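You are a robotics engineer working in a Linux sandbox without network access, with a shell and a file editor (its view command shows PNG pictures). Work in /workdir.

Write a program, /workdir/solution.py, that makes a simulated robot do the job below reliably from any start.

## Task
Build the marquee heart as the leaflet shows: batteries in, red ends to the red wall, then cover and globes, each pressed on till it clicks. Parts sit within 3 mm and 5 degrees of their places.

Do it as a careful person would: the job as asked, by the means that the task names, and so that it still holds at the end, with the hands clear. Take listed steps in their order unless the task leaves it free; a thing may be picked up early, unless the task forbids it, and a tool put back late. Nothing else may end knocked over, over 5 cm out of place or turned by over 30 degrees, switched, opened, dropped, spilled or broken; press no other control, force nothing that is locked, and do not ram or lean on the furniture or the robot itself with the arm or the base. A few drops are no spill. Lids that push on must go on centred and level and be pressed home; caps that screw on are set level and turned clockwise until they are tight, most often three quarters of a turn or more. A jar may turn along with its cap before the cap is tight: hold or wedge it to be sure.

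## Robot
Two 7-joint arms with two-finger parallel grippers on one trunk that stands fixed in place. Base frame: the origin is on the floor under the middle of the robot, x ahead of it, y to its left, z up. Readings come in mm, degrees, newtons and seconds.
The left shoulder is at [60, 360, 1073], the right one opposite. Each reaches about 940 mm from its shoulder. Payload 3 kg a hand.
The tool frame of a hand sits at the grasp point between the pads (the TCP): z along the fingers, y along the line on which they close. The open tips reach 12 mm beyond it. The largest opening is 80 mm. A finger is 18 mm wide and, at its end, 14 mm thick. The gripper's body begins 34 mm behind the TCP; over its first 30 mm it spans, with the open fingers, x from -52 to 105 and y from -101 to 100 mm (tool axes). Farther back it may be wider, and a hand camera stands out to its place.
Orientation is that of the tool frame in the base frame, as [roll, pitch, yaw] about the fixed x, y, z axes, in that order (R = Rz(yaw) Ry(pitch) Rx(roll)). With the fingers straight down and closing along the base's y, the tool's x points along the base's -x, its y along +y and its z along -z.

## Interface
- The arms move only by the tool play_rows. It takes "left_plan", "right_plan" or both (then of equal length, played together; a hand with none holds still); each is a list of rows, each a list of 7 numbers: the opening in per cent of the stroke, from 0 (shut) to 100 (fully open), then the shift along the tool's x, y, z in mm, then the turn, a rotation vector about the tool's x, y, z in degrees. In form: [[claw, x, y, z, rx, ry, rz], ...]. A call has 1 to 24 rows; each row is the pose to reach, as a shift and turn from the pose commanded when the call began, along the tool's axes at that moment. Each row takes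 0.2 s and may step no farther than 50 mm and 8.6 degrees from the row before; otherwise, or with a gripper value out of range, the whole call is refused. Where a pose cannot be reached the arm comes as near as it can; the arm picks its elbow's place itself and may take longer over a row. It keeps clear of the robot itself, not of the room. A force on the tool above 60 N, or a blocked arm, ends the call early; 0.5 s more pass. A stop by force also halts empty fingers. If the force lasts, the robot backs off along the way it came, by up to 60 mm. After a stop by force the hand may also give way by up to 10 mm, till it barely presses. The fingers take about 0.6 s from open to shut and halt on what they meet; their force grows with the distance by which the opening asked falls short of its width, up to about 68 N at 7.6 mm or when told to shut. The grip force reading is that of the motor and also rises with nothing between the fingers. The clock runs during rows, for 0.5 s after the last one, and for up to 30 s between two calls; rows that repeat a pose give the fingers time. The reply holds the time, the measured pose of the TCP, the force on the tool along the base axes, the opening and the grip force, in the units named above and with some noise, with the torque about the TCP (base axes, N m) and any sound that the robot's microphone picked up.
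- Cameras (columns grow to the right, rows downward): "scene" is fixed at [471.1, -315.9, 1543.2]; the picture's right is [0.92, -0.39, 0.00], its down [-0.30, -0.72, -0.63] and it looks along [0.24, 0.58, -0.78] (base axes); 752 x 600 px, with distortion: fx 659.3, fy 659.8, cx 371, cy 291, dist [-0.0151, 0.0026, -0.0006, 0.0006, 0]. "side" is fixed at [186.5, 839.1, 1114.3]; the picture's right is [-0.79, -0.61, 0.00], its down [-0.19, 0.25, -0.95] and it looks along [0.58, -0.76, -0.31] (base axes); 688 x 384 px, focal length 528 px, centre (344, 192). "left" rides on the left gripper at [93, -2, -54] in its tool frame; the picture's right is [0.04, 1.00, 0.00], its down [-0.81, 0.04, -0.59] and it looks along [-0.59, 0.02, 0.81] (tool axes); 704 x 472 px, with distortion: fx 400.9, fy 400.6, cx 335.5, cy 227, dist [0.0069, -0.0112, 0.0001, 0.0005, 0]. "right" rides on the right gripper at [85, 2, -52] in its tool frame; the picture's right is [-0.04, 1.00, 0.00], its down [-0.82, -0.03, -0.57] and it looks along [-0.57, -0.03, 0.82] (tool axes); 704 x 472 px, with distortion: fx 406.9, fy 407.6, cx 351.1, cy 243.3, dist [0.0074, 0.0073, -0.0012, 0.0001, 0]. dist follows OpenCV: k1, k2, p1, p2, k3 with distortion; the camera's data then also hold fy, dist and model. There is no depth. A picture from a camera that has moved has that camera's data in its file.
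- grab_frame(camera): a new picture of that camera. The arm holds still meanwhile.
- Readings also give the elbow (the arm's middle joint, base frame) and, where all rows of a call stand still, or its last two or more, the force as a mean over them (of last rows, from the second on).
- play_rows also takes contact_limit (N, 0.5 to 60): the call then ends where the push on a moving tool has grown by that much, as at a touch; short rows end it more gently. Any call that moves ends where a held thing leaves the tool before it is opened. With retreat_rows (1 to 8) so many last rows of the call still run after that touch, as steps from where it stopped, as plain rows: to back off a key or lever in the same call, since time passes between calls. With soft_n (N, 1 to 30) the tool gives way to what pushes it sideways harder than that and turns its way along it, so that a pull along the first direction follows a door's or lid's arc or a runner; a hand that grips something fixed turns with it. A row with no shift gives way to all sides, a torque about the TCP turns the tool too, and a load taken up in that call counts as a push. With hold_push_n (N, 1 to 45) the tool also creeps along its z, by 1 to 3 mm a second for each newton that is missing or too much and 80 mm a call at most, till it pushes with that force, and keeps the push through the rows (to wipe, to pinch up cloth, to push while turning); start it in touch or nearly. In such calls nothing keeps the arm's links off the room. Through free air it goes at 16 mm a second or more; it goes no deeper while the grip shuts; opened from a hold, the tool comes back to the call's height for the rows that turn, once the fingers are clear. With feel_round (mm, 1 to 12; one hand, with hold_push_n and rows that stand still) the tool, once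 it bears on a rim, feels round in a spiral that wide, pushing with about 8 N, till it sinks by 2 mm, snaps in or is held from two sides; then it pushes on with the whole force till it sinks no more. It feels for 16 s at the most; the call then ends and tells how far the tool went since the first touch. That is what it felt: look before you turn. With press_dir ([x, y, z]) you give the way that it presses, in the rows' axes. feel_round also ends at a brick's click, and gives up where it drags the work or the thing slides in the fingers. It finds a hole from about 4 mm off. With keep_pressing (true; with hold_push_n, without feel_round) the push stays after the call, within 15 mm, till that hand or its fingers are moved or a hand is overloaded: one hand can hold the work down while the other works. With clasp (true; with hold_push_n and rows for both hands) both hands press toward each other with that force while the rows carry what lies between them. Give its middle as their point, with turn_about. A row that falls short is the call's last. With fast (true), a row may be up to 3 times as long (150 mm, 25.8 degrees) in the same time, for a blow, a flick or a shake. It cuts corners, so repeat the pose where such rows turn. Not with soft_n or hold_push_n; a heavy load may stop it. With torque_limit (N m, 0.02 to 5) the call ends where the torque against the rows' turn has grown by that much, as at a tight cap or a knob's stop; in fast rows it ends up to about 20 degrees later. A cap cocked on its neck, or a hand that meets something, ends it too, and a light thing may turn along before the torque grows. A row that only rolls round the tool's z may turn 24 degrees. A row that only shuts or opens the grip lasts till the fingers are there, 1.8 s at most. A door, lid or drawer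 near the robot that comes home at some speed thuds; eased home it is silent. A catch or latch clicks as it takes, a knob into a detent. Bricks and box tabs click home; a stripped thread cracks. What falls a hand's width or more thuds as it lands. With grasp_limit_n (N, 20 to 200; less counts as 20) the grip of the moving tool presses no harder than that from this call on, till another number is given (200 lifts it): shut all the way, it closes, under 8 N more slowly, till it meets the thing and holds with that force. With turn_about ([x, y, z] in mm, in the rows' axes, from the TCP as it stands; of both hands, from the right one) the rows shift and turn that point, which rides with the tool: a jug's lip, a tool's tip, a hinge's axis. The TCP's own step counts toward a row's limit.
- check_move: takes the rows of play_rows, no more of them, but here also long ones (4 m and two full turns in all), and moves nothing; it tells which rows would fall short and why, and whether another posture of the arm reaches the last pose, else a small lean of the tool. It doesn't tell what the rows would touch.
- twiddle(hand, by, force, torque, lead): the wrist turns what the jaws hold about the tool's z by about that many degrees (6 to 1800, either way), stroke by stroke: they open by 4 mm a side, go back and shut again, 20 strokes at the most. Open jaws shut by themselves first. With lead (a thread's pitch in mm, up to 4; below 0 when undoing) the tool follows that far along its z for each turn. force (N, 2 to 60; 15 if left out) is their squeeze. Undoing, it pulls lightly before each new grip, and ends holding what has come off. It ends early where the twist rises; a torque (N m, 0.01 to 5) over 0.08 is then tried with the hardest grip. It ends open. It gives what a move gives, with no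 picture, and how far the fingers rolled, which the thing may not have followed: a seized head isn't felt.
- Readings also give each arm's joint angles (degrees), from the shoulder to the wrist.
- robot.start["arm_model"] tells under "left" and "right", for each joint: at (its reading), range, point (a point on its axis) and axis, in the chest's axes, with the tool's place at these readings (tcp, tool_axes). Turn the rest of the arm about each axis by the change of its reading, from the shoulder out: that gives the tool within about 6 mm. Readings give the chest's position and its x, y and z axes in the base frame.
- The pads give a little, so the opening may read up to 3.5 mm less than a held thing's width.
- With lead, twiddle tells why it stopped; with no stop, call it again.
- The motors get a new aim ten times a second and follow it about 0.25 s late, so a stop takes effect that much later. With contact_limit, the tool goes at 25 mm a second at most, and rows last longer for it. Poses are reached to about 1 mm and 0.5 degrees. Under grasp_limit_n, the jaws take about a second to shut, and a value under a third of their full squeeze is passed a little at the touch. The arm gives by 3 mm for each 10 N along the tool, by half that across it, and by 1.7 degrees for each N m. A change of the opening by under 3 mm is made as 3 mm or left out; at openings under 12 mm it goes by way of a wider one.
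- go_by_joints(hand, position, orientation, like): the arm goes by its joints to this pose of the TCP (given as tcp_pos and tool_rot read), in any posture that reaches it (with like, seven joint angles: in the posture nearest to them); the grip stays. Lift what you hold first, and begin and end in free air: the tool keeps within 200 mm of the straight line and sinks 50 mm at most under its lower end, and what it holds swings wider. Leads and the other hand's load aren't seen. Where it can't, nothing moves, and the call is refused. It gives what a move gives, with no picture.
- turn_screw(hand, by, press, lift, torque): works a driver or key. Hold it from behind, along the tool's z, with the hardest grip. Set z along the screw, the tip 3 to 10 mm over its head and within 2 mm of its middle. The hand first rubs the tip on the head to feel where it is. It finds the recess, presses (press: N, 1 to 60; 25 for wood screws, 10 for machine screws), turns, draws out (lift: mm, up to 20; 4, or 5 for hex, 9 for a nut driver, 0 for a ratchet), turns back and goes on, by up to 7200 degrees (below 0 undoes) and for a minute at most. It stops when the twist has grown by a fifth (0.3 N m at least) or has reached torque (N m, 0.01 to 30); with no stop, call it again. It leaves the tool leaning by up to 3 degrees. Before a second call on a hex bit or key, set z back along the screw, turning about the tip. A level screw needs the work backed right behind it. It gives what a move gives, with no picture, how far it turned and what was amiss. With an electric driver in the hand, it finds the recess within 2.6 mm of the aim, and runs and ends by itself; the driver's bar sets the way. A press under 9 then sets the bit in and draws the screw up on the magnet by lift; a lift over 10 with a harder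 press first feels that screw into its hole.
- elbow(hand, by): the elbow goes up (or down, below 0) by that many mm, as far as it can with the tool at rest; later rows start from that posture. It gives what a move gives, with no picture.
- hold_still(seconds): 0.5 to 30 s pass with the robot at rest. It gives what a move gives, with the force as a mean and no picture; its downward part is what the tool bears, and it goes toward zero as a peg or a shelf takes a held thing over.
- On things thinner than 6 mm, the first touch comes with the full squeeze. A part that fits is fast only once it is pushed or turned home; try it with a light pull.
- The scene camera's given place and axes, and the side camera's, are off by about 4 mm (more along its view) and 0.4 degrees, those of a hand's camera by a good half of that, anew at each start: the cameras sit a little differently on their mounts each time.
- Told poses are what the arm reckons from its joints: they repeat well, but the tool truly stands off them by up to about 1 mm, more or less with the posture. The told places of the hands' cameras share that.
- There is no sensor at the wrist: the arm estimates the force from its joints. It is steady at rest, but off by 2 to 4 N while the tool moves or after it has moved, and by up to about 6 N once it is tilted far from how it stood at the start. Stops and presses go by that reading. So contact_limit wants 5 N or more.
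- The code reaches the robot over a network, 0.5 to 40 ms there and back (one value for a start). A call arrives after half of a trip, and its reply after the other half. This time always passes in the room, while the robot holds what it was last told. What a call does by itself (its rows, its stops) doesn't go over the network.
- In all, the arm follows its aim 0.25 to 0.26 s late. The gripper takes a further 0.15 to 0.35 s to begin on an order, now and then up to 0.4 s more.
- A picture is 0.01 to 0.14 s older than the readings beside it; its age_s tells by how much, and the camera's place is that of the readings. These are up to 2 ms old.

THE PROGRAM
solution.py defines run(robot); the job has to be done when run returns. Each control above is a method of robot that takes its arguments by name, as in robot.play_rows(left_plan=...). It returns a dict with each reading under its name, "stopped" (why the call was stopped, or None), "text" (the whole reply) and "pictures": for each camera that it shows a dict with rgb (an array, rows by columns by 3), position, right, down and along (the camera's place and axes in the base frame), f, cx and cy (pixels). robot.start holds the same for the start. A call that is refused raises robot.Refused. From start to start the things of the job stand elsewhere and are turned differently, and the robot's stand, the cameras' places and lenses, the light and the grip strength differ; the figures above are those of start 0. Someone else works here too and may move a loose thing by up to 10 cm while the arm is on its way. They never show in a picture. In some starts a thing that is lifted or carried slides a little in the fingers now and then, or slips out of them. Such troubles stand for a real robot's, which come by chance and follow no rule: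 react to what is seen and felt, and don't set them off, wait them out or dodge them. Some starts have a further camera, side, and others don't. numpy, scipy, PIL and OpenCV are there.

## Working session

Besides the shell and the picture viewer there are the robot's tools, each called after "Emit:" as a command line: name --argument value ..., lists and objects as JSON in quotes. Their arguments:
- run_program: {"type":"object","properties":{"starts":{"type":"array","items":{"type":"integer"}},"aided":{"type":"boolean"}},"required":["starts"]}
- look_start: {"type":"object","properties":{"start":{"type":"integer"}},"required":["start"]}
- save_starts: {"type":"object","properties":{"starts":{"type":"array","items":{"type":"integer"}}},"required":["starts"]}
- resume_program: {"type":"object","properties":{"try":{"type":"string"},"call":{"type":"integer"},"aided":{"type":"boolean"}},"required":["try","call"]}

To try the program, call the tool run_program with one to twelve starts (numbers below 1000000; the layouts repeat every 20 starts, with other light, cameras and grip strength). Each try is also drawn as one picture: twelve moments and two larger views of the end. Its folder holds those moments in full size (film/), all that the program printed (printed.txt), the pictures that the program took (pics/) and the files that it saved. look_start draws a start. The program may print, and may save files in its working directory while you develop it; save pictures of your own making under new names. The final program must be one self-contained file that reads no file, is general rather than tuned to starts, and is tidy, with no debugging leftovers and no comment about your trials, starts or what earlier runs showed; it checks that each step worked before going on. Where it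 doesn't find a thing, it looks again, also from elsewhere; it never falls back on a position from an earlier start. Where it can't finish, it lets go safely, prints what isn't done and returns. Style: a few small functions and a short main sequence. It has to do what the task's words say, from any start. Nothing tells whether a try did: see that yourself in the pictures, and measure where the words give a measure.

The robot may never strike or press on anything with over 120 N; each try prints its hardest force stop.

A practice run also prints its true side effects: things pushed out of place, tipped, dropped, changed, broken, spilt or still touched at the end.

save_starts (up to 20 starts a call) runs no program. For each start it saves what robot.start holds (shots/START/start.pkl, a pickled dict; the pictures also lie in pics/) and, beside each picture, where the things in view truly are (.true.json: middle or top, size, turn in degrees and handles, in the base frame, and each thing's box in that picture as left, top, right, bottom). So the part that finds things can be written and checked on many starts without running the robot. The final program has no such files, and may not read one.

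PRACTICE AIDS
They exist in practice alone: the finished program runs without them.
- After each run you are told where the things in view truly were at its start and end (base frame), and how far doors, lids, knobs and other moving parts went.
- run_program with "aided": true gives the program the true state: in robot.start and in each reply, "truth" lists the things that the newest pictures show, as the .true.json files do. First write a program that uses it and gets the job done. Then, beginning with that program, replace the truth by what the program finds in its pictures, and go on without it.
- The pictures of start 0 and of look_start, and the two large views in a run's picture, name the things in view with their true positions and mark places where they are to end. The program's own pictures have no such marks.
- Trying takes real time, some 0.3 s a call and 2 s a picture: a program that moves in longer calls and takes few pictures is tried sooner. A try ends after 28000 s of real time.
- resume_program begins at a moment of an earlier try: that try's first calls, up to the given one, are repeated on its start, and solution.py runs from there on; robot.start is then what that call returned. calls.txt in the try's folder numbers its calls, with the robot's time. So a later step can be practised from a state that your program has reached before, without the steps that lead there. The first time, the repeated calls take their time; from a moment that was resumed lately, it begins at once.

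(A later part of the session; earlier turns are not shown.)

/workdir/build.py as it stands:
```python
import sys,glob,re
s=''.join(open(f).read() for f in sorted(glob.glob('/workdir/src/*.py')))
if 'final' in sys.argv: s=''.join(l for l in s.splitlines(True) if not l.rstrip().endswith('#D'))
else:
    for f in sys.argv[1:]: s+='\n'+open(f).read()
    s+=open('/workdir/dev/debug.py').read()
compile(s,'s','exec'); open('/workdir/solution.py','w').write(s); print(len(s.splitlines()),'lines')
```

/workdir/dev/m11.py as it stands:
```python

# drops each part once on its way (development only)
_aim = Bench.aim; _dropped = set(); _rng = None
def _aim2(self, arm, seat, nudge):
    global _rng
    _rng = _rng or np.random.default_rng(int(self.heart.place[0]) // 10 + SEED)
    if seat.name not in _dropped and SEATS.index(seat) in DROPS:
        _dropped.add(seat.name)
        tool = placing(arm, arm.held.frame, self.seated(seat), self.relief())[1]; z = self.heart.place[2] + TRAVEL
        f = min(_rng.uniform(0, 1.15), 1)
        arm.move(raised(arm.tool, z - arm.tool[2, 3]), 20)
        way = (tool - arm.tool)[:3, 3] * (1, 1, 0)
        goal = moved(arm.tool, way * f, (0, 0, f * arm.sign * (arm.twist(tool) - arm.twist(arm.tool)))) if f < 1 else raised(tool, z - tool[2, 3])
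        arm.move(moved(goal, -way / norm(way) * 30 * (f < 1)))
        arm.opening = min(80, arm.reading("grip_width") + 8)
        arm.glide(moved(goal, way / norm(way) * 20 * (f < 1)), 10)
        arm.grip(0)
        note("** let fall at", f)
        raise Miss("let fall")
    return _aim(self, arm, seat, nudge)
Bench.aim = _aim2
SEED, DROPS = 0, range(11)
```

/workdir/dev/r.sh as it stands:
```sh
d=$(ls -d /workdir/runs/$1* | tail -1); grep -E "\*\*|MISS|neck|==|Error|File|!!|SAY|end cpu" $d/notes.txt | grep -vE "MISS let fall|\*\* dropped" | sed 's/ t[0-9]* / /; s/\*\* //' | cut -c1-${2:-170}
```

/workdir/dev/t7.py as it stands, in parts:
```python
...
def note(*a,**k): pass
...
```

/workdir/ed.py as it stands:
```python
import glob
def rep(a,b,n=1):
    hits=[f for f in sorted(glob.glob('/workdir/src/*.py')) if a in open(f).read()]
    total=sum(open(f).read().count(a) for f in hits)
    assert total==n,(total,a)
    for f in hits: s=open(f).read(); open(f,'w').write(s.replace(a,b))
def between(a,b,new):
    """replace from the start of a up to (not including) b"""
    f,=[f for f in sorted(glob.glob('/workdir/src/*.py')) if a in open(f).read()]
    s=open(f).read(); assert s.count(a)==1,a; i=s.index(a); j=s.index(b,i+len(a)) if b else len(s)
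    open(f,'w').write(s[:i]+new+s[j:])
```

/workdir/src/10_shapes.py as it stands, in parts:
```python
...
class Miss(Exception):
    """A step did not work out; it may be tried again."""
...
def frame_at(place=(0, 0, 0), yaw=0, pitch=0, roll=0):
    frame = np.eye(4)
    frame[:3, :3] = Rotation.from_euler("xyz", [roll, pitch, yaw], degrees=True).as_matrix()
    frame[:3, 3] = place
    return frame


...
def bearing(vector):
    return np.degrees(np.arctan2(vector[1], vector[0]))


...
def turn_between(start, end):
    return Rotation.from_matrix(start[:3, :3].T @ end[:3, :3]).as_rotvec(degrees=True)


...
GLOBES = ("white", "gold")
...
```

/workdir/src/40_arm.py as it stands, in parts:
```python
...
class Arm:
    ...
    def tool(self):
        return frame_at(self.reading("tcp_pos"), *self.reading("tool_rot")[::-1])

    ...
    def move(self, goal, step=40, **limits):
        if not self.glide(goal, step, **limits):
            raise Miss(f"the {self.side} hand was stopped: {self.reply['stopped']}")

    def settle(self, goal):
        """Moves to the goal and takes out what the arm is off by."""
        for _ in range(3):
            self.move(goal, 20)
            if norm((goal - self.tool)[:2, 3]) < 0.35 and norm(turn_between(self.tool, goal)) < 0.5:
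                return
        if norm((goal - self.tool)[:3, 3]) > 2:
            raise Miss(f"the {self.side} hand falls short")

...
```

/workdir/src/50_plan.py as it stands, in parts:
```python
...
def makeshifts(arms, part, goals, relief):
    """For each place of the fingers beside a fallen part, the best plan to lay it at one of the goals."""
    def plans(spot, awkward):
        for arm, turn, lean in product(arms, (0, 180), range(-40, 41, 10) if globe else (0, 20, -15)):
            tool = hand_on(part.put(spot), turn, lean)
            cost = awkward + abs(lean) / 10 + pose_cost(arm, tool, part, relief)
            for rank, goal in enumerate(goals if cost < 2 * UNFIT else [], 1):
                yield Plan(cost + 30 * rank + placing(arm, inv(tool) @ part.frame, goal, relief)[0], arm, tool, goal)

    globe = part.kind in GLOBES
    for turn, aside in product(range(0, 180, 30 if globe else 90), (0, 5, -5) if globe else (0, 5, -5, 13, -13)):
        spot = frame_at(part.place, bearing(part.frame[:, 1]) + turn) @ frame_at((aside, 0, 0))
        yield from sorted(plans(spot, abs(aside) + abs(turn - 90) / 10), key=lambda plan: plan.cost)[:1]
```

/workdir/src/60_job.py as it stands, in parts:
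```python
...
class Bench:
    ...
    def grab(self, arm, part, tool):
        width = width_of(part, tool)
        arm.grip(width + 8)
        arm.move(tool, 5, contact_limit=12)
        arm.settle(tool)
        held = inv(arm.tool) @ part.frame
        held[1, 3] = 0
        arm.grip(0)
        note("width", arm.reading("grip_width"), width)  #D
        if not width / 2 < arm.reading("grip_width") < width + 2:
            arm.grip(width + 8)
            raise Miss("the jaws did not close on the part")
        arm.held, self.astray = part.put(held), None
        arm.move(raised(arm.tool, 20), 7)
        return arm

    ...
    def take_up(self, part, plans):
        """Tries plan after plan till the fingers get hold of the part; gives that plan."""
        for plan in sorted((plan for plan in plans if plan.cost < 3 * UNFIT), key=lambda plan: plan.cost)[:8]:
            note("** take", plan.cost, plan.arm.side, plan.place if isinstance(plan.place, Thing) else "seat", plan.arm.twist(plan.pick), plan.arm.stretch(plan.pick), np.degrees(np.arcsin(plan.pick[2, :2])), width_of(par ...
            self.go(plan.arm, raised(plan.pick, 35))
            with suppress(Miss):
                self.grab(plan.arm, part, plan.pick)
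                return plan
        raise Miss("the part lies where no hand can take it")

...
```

View /workdir/tmp/a.png

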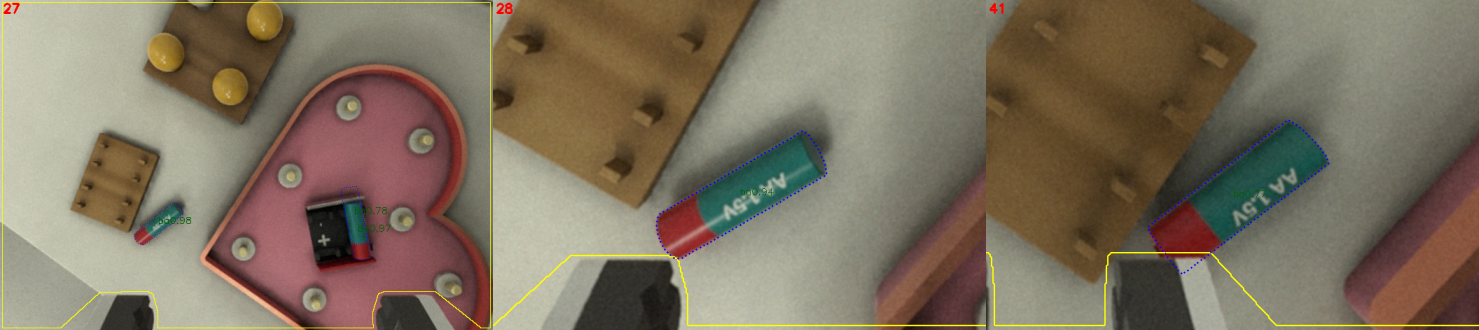

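```bash
cd /workdir && awk '$1>="c150" && $1<="c198" && length($1)==4' runs/038_start238/moves.txt | sed 's/(.* hand): the force.*//' | cut -c1-190
```

```text
c150 t211.9 r 2 [100.0 12.9 0.08 -23.9 0.00 0.00 0.00]  -> [617.6 33.0 846.6] [179.8 -28.3 31.5] [-3.9 -2.1 -2.6] 79.9 j7 -127.3  
c151 t214.8 r 12 [100.0 -1.33 44.9 -0.68 -15.0 -25.2 59.1]  -> [639.4 -5.8 847.0] [-179.9 -0.60 -28.7] [-2.4 -0.90 -0.40] 79.9 j7 -104.8  
c152 t215.9 r 3 [100.0 -0.18 0.19 55.2 -0.10 -0.04 0.32]  -> [639.2 -6.2 791.1] [179.9 -0.50 -29.3] [-2.2 0.10 0.50] 79.9 j7 -103.0  
c153 t217.4 r 1 [27.4 0.00 0.00 0.00 0.00 0.00 0.00]  -> [639.1 -6.2 791.5] [179.9 -0.50 -29.3] [-1.8 0.30 0.60] 22.1 j7 -103.0  
c154 t219.3 r 7 [27.4 0.16 -0.47 34.7 0.10 0.06 -0.28] {'contact_limit': 12} -> [640.9 -4.9 761.2] [-179.7 -0.50 -28.7] [-3.4 -2.2 8.0] 22.0 j7 -103.1  
c155 t220.1 r 1 [27.4 -0.52 1.6 4.4 -0.30 0.06 0.32]  -> [640.7 -5.0 761.0] [-179.3 -0.60 -28.9] [-3.1 -0.50 14.1] 22.3 j7 -102.8  
c156 t220.8 r 1 [27.4 -0.40 1.47 4.2 -0.70 -0.04 0.12]  -> [640.7 -4.9 761.0] [-179.4 -0.60 -29.2] [-4.3 -1.30 23.2] 21.8 j7 -102.5  
c157 t221.5 r 1 [27.4 -0.34 1.5 4.2 -0.60 -0.04 -0.18]  -> [640.7 -4.9 761.0] [-179.7 -0.50 -29.2] [-3.4 0.40 29.0] 22.3 j7 -102.6  
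c158 t223.0 r 5 [27.4 0.75 -0.45 -85.7 0.00 0.00 0.00]  -> [637.7 -7.0 829.5] [178.3 -0.40 -29.2] [-1.40 -1.10 -0.50] 22.1 j7 -103.9  
c159 t223.8 r 1 [27.4 1.50 -1.28 -17.2 1.7 -0.40 -0.19]  -> [640.3 -6.9 846.9] [180.0 0.10 -29.1] [-3.3 -2.5 0.70] 22.1 j7 -105.1  
c160 t224.9 r 3 [27.4 -0.75 -0.44 55.1 -0.00 0.10 -0.08]  -> [640.1 -4.9 792.4] [-179.9 0.10 -29.1] [-2.6 -1.40 2.2] 22.1 j7 -103.7  
c161 t225.6 r 1 [27.4 -0.00 0.00 0.00 0.00 0.00 0.00]  -> [640.1 -5.4 792.2] [-179.9 0.10 -29.1] [-2.9 -1.5 2.1] 22.1 j7 -103.7  
c162 t227.7 r 8 [27.4 0.12 0.84 35.4 -0.10 0.10 -0.08] {'contact_limit': 12} -> [641.5 -5.2 761.1] [-179.4 -0.30 -28.7] [-3.5 -1.6 11.9] 21.8 j7 -103.3  
c163 t228.4 r 1 [27.4 -1.10 1.7 4.3 -0.60 -0.30 0.32]  -> [641.2 -5.4 761.1] [-179.4 -0.20 -29.1] [0.40 -0.70 18.0] 22.3 j7 -103.0  
c164 t229.1 r 1 [27.4 -0.91 1.36 4.3 -0.60 -0.20 -0.08]  -> [641.2 -5.4 761.1] [-179.6 -0.10 -29.1] [0.70 -0.80 23.5] 22.3 j7 -103.1  
c165 t229.8 r 1 [27.4 -0.91 1.34 4.3 -0.40 -0.10 -0.08]  -> [641.2 -5.3 761.1] [-179.7 -0.10 -29.1] [1.20 -0.80 29.9] 22.3 j7 -103.1  
c166 t231.5 r 5 [27.4 0.15 -0.45 -85.6 0.00 0.00 0.00]  -> [637.1 -6.3 829.5] [178.3 0.30 -29.1] [-1.40 -1.40 -0.10] 22.1 j7 -104.4  
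c167 t232.2 r 1 [27.4 7.2 -0.96 -17.3 1.7 0.30 -0.08]  -> [643.9 -8.6 845.9] [-179.9 0.10 -29.0] [-1.30 -2.1 -1.10] 22.1 j7 -105.5  
c168 t233.3 r 3 [27.4 0.28 -0.08 54.1 -0.10 0.10 0.02]  -> [644.3 -9.1 792.9] [180.0 0.00 -29.1] [-0.80 -2.0 1.5] 22.1 j7 -104.3  
c169 t234.0 r 1 [27.4 -0.00 0.00 0.00 0.00 0.00 0.00]  -> [644.5 -8.9 792.0] [180.0 0.00 -29.1] [-0.70 -1.6 1.10] 22.1 j7 -104.3  
c170 t236.1 r 8 [27.4 -0.48 -0.15 35.2 -0.00 0.00 -0.08] {'contact_limit': 12} -> [645.5 -8.3 761.1] [-179.6 0.00 -29.0] [-2.1 -3.9 7.1] 22.0 j7 -103.7  
c171 t237.0 r 1 [27.4 -1.07 0.89 4.3 -0.40 0.00 0.02]  -> [645.7 -8.0 761.1] [-179.7 -0.10 -29.0] [1.8 -3.8 12.2] 22.3 j7 -103.7  
c172 t237.7 r 1 [27.4 -1.10 1.24 4.3 -0.30 -0.10 0.02]  -> [645.6 -8.1 760.9] [-179.2 -0.20 -29.0] [0.70 -4.2 19.2] 22.1 j7 -103.7  
c173 t238.4 r 1 [27.4 -1.07 1.14 4.1 -0.80 -0.20 0.02]  -> [645.7 -7.9 761.0] [-179.6 -0.20 -29.0] [0.20 -4.8 27.3] 22.0 j7 -103.6  
c174 t239.9 r 5 [27.4 0.30 -0.60 -85.7 0.00 0.00 0.00]  -> [641.5 -7.5 829.9] [178.6 0.20 -29.0] [-1.20 -1.5 -0.10] 22.1 j7 -104.8  
c175 t240.6 r 1 [27.4 -7.2 0.03 -16.8 1.40 0.20 0.02]  -> [636.0 -4.8 846.5] [179.7 0.00 -29.0] [0.00 -0.30 -0.80] 22.1 j7 -104.6  
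c176 t241.8 r 3 [27.4 -1.06 -0.98 54.7 0.30 -0.00 0.02]  -> [634.5 -2.5 791.9] [-179.9 0.20 -29.0] [-2.9 -0.40 -0.40] 22.1 j7 -103.3  
c177 t242.5 r 1 [27.4 0.00 0.00 0.00 0.00 0.00 0.00]  -> [634.8 -2.8 792.1] [-179.9 0.20 -29.0] [-2.4 -0.60 -0.60] 22.1 j7 -103.3  
c178 t244.6 r 8 [27.4 1.08 0.54 35.3 -0.10 0.20 0.02] {'contact_limit': 12} -> [636.6 -2.4 760.9] [-179.6 0.00 -29.0] [-3.2 -2.2 8.1] 22.0 j7 -102.8  
c179 t245.4 r 1 [27.4 -0.42 1.7 4.1 -0.40 0.00 0.02]  -> [636.7 -2.4 760.9] [-179.6 -0.20 -28.9] [-0.30 -0.50 14.3] 22.3 j7 -102.6  
c180 t246.1 r 1 [27.4 -0.53 1.8 4.1 -0.40 -0.20 0.12]  -> [636.7 -2.5 760.8] [-179.4 -0.30 -29.0] [-0.30 -0.60 20.7] 22.4 j7 -102.5  
c181 t246.8 r 1 [27.4 -0.58 1.7 4.0 -0.60 -0.30 0.02]  -> [636.6 -2.6 760.7] [-179.4 -0.10 -28.9] [0.80 1.10 26.5] 22.5 j7 -102.7  
c182 t248.5 r 6 [27.4 0.21 -1.25 -119.3 0.00 0.00 0.00]  -> [634.5 -4.9 863.5] [178.8 0.30 -28.9] [0.10 0.00 0.00] 22.1 j7 -105.1  
c183 t252.2 r 16 [27.4 201.6 527.5 -256.6 1.00 20.3 1.30]  -> [559.0 -558.8 1131.4] [-179.8 -19.9 -30.2] [-0.70 -1.00 -0.60] 22.1 j7 -169.8  
c184 t256.8 l 16 [100.0 -297.4 530.0 192.7 5.7 -19.8 -31.1]  -> [641.4 -5.5 846.9] [180.0 0.10 61.2] [-1.5 -0.90 0.50] 79.9 j7 -85.4  
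c185 t258.6 l 3 [100.0 -1.22 -1.13 55.1 0.00 0.10 0.22]  -> [639.2 -6.4 792.1] [180.0 0.10 61.2] [-1.9 -1.40 0.60] 79.9 j7 -84.8  
c186 t259.7 l 1 [71.1 0.00 0.00 0.00 0.00 0.00 0.00]  -> [639.2 -6.4 792.1] [-180.0 0.10 61.1] [-1.9 -1.40 0.70] 57.0 j7 -84.9  
c187 t261.7 l 8 [71.1 0.60 0.36 35.3 0.00 0.10 0.12] {'contact_limit': 12} -> [640.0 -7.0 768.4] [-179.9 0.10 61.1] [1.30 0.00 3.1] 57.0 j7 -84.7 stopped in row 7 
c188 t263.4 l 6 [71.1 -0.19 -0.19 -111.6 0.00 0.00 0.00]  -> [639.7 -6.5 879.5] [-180.0 0.10 61.2] [0.10 -0.20 0.40] 57.0 j7 -84.7  
c189 t267.1 l 16 [71.1 457.6 -342.8 -251.3 -5.4 19.6 30.9]  -> [563.4 558.8 1132.3] [-179.8 -20.1 29.4] [-0.20 -1.8 1.30] 57.0 j7 -162.7  
c190 t271.6 r 16 [27.4 -280.5 -517.9 203.1 0.01 -19.9 -1.14]  -> [652.9 -13.9 845.8] [179.7 0.00 -29.3] [-1.20 -0.80 1.5] 22.1 j7 -106.9  
c191 t273.4 r 3 [27.4 -2.3 -0.72 54.0 0.30 0.00 -0.28]  -> [650.9 -11.6 791.6] [-179.8 0.10 -28.8] [-1.6 -0.80 -1.10] 22.1 j7 -106.1  
c192 t274.1 r 1 [27.4 -0.00 0.00 0.00 0.00 0.00 0.00]  -> [650.8 -11.6 791.4] [-179.8 0.10 -28.8] [-1.5 -0.70 -1.10] 22.1 j7 -106.1  
c193 t276.1 r 7 [27.4 0.76 0.67 34.6 -0.20 0.10 0.22] {'contact_limit': 12} -> [651.0 -11.5 768.6] [-179.6 -0.10 -28.7] [-0.90 -1.5 3.3] 22.1 j7 -105.7 stopped in row 7 
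c194 t277.4 r 4 [27.4 0.14 -0.55 -78.1 0.00 0.00 0.00]  -> [651.1 -11.6 846.3] [-179.8 -0.10 -29.2] [-1.40 -1.5 -0.20] 22.1 j7 -106.8  
c195 t278.3 r 1 [27.4 -25.6 0.77 -0.46 -0.20 -0.10 -0.18]  -> [627.8 0.70 846.4] [179.7 -0.20 -28.8] [0.50 0.00 -0.90] 22.1 j7 -104.6  
c196 t279.4 r 3 [27.4 0.59 -0.14 54.6 0.30 -0.20 0.21]  -> [628.7 -0.20 792.5] [-179.8 0.00 -28.8] [-0.50 -0.60 0.10] 22.1 j7 -103.6  
c197 t280.1 r 1 [27.4 0.00 0.00 0.00 0.00 0.00 0.00]  -> [628.2 -0.20 792.1] [-179.9 0.00 -28.8] [-0.20 -0.50 0.10] 22.1 j7 -103.5  
c198 t282.2 r 8 [27.4 -0.01 -0.39 35.3 -0.10 0.00 0.22] {'contact_limit': 12} -> [629.4 0.70 768.7] [-179.8 0.10 -29.3] [-0.60 -0.80 3.6] 22.1 j7 -102.6 stopped in row 8 
```

```bash
cd /workdir && python3 - <<'E'
from ed import *
between('    for turn, aside in product(range(0, 180','        yield from sorted(plans','''    for turn, side in product(range(0, 180, 30 if globe else 90), (0, 1, -1)):
        aside = side * (19 if turn and not globe else 6)
        spot = frame_at(part.place, bearing(part.frame[:, 1]) + turn) @ frame_at((aside, 0, 0))
''')
rep(', key=lambda plan: plan.cost)[:8]:',', key=lambda plan: plan.cost):')
rep('''        for _ in range(3):
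            self.move(goal, 20)
            if norm((goal - self.tool)[:2, 3]) < 0.35 and norm(turn_between(self.tool, goal)) < 0.5:
                return
        if norm''','''        for _ in range(3):
            self.move(goal, 20)
            if norm((goal - self.tool)[:2, 3]) < 0.35 and norm(turn_between(self.tool, goal)) < 0.5:
                break
        if norm''')
rep('''        arm.move(tool, 5, contact_limit=12)
        arm.settle(tool)
''','''        arm.move(tool, 5, contact_limit=12)
        if arm.tool[2, 3] > tool[2, 3] + 3:
            raise Miss("a finger stands on something")
        arm.settle(tool)
''')
E
cat >> dev/m11.py <<'E'
_insist = Bench.insist
def _insist2(self, step, seat):
    try: return _insist(self, step, seat)
    except Miss:
        note("** GAVE UP", seat.name)
        if seat.kind not in GLOBES: raise
        self.astray = None
Bench.insist = _insist2
E
python3 build.py dev/m11.py
```

```text
1252 lines
```

Emit:
resume_program --try "034_start238" --call 1 --aided true

```text
start 238: the program ran to its end; ended at 1715 s after 1196 calls; force stops 0; side effects: mh gold1 on the floor; picture: runs/039_start238/film.png
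truly, at the start (base frame, mm): battery middle [638.0, 45.0, 756.0], turned 93.0 degrees; battery middle [679.0, 47.0, 756.0], turned 93.0 degrees; battery cover middle [544.0, -409.0, 753.0], turned 162.0 degrees; white globe middle [684.0, -416.0, 767.0], turned 154.0 degrees; white globe middle [716.0, -495.0, 767.0], turned 151.0 degrees; white globe middle [843.0, 32.0, 767.0], turned -38.0 degrees; white globe middle [740.0, -440.0, 767.0], turned 80.0 degrees; gold globe middle [783.0, 37.0, 767.0], turned 37.0 degrees; gold globe middle [660.0, -472.0, 767.0], turned -74.0 degrees; gold globe middle [838.0, -28.0, 767.0], turned 22.0 degrees; gold globe middle [777.0, -23.0, 767.0], turned 143.0 degrees; battery rest middle [659.0, 46.0, 749.0], turned -87.0 degrees; globe holder middle [810.0, 4.0, 747.0], turned -95.0 degrees; marquee heart middle [697.0, -155.0, 754.0], turned -146.0 degrees; sugar tin middle [749.0, 273.0, 750.0], turned -151.0 degrees; globe holder middle [700.0, -456.0, 747.0], turned -113.0 degrees
truly, at the end (base frame, mm): battery middle [706.0, -172.0, 764.0], turned -147.0 degrees; battery middle [691.0, -148.0, 764.0], turned -148.0 degrees; battery cover middle [698.0, -160.0, 765.0], turned 33.0 degrees; white globe middle [729.0, -207.0, 777.0], turned 100.0 degrees; white globe middle [803.0, -127.0, 777.0], turned 79.0 degrees; white globe middle [651.0, -88.0, 777.0], turned -158.0 degrees; white globe middle [626.0, -242.0, 777.0], turned 99.0 degrees; gold globe middle [633.0, -164.0, 777.0], turned 88.0 degrees; gold globe middle [374.0, -639.0, 14.0], turned 80.0 degrees; gold globe middle [918.0, -109.0, 754.0], turned 22.0 degrees; gold globe middle [691.0, -266.0, 777.0], turned 119.0 degrees; globe holder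 middle [700.0, -456.0, 747.0], turned -113.0 degrees; pink mailer right front ear middle [722.0, 451.0, 743.0], turned to -0.0 degrees (shut 90.0, open 0.0); pink mailer front wall middle [773.0, 555.0, 743.0], turned to 0.0 degrees (shut 90.0, open 0.0)
truly, parts that move: pink mailer right front ear turns from 90 (shut) to 0 (open) degrees: -0 at the start, -0 to -0 on the way, -0 at the end; pink mailer right inner wall turns from 90 (shut) to 0 (open) degrees: 0 at the start, 0 to 0 on the way, 0 at the end; pink mailer right wall top turns from 90 (shut) to 0 (open) degrees: 0 at the start, 0 to 0 on the way, 0 at the end; pink mailer right outer wall turns from 90 (shut) to 0 (open) degrees: -0 at the start, -0 to -0 on the way, -0 at the end; pink mailer front wall turns from 90 (shut) to 0 (open) degrees: 0 at the start, 0 to 0 on the way, 0 at the end
battery 1: let fall
battery 2: let fall
cover: let fall
white globe 1: let fall
white globe 2: let fall
white globe 3: let fall
white globe 4: let fall
gold globe 1: let fall
gold globe 2: let fall
gold globe 2: the part is not to be seen where it fell
gold globe 3: let fall
gold globe 3: the part is not to be seen where it fell
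gold globe 3: neither hand can bring the part to its seat
gold globe 3: the heart is not to be seen
gold globe 3: neither hand can bring the part to its seat
gold globe 4: neither hand can bring the part to its seat
gold globe 4: neither hand can bring the part to its seat
gold globe 4: neither hand can bring the part to its seat
gold globe 4: neither hand can bring the part to its seat
gold globe 4: the heart is not to be seen
```

```bash
cd /workdir && sed -i 's/| cut -c1/| sed -E "\/ take \/s\/ m[01]\\.[0-9]+( up[^]]*])?( err[^]]*])?\/\/" | cut -c1/' dev/r.sh; sh dev/r.sh 039
```

```text
c41 == battery 1 right 2.1 [[122.2 628.8] [-17.5 594.6]] 0.00
c59 let fall at 0.67
c81 lies battery[683.5 -116.6 760.3] y174.1 m0.94 err[0.51 -0.61 0.25] #18 #19
c81 take 1.14 right seat 27.3 585.8 [1.19 0.00] 14.0 [0.00 0.00 8.2]
c110 == battery 2 right 2.2 [[120.7 663.4] [-15.1 586.5]] 0.00
c128 let fall at 0.61
c150 lies battery[686.5 -20.7 747.9] y175.3 m0.91 err[0.50 -0.73 -0.14] #27 #28
c150 take 0.96 right seat 33.2 637.6 [-1.22 0.00] 14.0 [0.00 0.00 8.2]
c187 == cover right 0.84 [[13.1 378.9] [-16.6 553.2]] 12.0
c204 let fall at 0.99
c229 lies cover[668.4 -206.2 761.7] y116.7 m0.52 up[-2.5 -1.21 9.6] err[3.4 -3.2 -11.3] #38 #39
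c239 lies cover[666.9 -202.5 765.2] y-152.9 m0.55 up[0.49 0.59 10.0] err[1.9 0.47 -7.8] #40 #41
c260 lies cover[665.9 -203.4 774.3] y27.1 m0.91 up[-2.7 -1.34 9.5] err[0.87 -0.38 1.28] #46 #47
c260 take 2.5 right seat 167.4 524.8 [-5.8 -0.34] 56.3 [0.00 0.00 9.3]
c288 == white globe 1 left 3.6 [[22.7 691.4] [11.1 580.6]] 31.0
c307 let fall at 0.84
c332 neck white[725.2 12.5 756.6] y132.4 m1.00 up[-6.7 7.0 2.5] err[-0.41 -0.04 1.28]
c332 lies white[725.2 12.5 756.6] y132.4 m0.86 up[-6.7 7.0 2.5] err[-0.41 -0.04 1.28] #56 #57
c332 take 35.6 right white[701.5 -160.0 800.9] y0.0 75.9 670.0 [40.0 0.00] 29.3 [0.00 0.00 6.1]
c362 neck white[701.8 -158.6 801.6] y-40.5 m0.51 up[-7.4 6.5 -1.8] err[4.6 -3.9 6.5]
c362 lies white[701.8 -158.6 801.6] y-0.0 m0.97 err[0.78 -0.63 0.51] #59 #60
c362 take 0.09 right seat 17.5 529.9 [20.0 0.00] 29.3 [-0.00 0.00 5.2]
c388 == white globe 2 right 0.19 [[8.5 545.9] [7.7 442.5]] 20.0
c404 let fall at 0.55
c429 neck white[687.1 -345.3 766.8] y69.7 m0.54 up[-2.9 -6.6 -7.0] err[2.5 3.1 9.3]
c429 lies white[687.1 -345.3 766.8] y-0.0 m0.90 err[1.06 -0.28 0.68] #69 #70
c429 take 0.15 right seat 16.4 493.4 [20.0 0.00] 29.3 [0.00 0.00 5.2]
c467 == white globe 3 right 0.32 [[10.1 490.1] [39.1 560.6]] 20.0
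c484 let fall at 0.94
c506 neck white[723.3 -245.4 778.5] y8.8 m0.52 up[-7.3 -1.5 -6.7] err[5.0 0.40 8.8]
c506 lies white[723.3 -245.4 778.5] y-0.0 m0.97 err[1.32 -0.38 0.37] #80 #81
c506 take 0.33 right seat 9.9 533.5 [20.0 0.00] 29.3 [-0.00 0.00 5.2]
c552 == white globe 4 right 0.08 [[18.4 534.5] [14.2 637.1]] 20.0
c567 let fall at 0.63
c592 neck white[770.9 -265.4 756.3] y87.7 m0.92 up[0.79 9.7 2.5] err[0.50 -0.27 1.04]
c592 lies white[770.9 -265.4 756.3] y87.7 m0.89 up[0.79 9.7 2.5] err[0.50 -0.27 1.04] #91 #92
c592 take 71.2 right white[699.5 -159.6 790.5] y17.4 101.6 630.9 [-10.0 0.00] 29.3 [-5.9 0.00 6.0]
c619 neck white[701.8 -162.3 790.8] y-159.6 m1.00 up[-9.0 -3.4 2.7] err[1.35 -0.60 0.49]
c619 lies white[701.8 -162.3 790.8] y-159.6 m0.86 up[-9.0 -3.4 2.7] err[1.35 -0.60 0.49] #94 #95
c619 take 9.6 right seat 176.5 498.2 [-43.6 0.06] 29.3 [0.00 0.00 5.7]
c660 == gold globe 1 left 0.20 [[8.9 652.7] [15.5 635.2]] 20.0
c679 let fall at 0.50
c700 neck gold[727.5 -88.3 775.3] y90.3 m0.86 up[-0.16 -9.0 -4.4] err[0.59 -0.70 0.51]
c700 lies gold[727.5 -88.3 775.3] y90.3 m0.86 up[-0.16 -9.0 -4.4] err[0.59 -0.70 0.51] #105 #106
c700 take 71.1 right gold[699.5 -160.0 790.6] y17.4 292.8 617.2 [20.0 0.00] 29.3 [0.00 0.00 5.2]
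c729 neck gold[700.9 -162.0 791.7] y-140.7 m1.00 up[-9.1 -3.2 2.6] err[1.5 -0.37 1.35]
c729 lies gold[700.9 -162.0 791.7] y-140.7 m0.88 up[-9.1 -3.2 2.6] err[1.5 -0.37 1.35] #108 #109
c729 take 10.4 right seat 171.5 497.1 [-43.8 -5.1] 29.3 [0.00 0.00 5.7]
c772 == gold globe 2 right 0.13 [[19.6 477.8] [20.4 502.0]] 20.0
c787 !! thud, thud None
c788 let fall at 0.01
c830 MISS the part is not to be seen where it fell
c870 == gold globe 2 right 0.17 [[10.1 652.7] [20.5 504.6]] 20.0
c888 held [-0.28 -0.14 5.9] [-0.07 -0.14 -0.28] gold[694.3 -267.5 827.7] y-26.5 m1.00 up[-0.39 -0.20 10.0] err[0.46 -0.43 0.66] tilt 2.2 27.2 slid #139
c918 == gold globe 3 right 2.6 [[8.0 691.0] [9.6 603.1]] 26.0
c936 let fall at 0.78
c971 neck gold[923.8 -119.7 776.9] y110.5 m0.63 up[2.2 -6.9 -6.9] err[4.7 -7.2 26.4]
c971 lies gold[923.8 -119.7 776.9] y0.0 m0.50 err[5.8 -10.7 17.8] #151 #152
c980 neck gold[1013.0 -87.1 795.3] y100.0 m0.43 up[1.22 -7.0 -7.1] err[94.4 25.4 44.9]
c980 lies gold[1013.0 -87.1 795.3] y-0.0 m0.27 err[95.0 21.9 36.2] #154 #155
c989 neck gold[1025.8 -129.6 786.9] y160.8 m0.49 up[6.6 -2.6 -7.0] err[104.4 -19.2 36.5]
c989 lies gold[1025.8 -129.6 786.9] y0.0 m0.35 err[107.8 -20.6 27.8] #157 #158
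c1004 neck gold[889.3 -149.8 812.2] y-169.6 m0.63 up[9.6 1.27 -2.6] err[-33.6 -41.5 59.6]
c1004 lies gold[889.3 -149.8 812.2] y-0.0 m0.35 err[-28.7 -40.8 53.1] #162 #163
c1010 neck gold[917.8 -114.0 766.4] y-40.0 m0.61 up[-5.1 4.1 -7.6] err[2.4 -7.1 16.3]
c1010 lies gold[917.8 -114.0 766.4] y-0.0 m0.43 err[-0.20 -5.0 7.3] #164 #165
c1019 neck gold[926.0 -122.0 764.8] y50.1 m0.64 up[-4.0 -5.6 -7.3] err[10.1 -10.2 14.5]
c1019 lies gold[926.0 -122.0 764.8] y0.0 m0.50 err[8.0 -13.0 5.7] #167 #168
c1019 MISS the part is not to be seen where it fell
c1040 == gold globe 3 right 1746.0 [[0.89 727.0] [39.5 610.1]] 31.0
c1040 MISS neither hand can bring the part to its seat
c1079 MISS the heart is not to be seen
c1099 == gold globe 3 right 1782.8 [[0.87 727.1] [39.4 610.0]] 31.0
c1099 MISS neither hand can bring the part to its seat
c1099 GAVE UP gold globe 3
c1099 == gold globe 4 right 1782.2 [[0.87 727.1] [-12.2 554.9]] 31.0
c1099 MISS neither hand can bring the part to its seat
c1118 == gold globe 4 right 1533.5 [[0.91 726.3] [-12.2 555.1]] 31.0
c1118 MISS neither hand can bring the part to its seat
c1137 == gold globe 4 right 1627.5 [[0.90 726.6] [-12.2 555.2]] 31.0
c1137 MISS neither hand can bring the part to its seat
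c1156 == gold globe 4 right 1663.1 [[0.89 726.8] [-12.2 554.8]] 31.0
c1156 MISS neither hand can bring the part to its seat
c1195 MISS the heart is not to be seen
c1195 GAVE UP gold globe 4
c1196 end cpu 224.7
```

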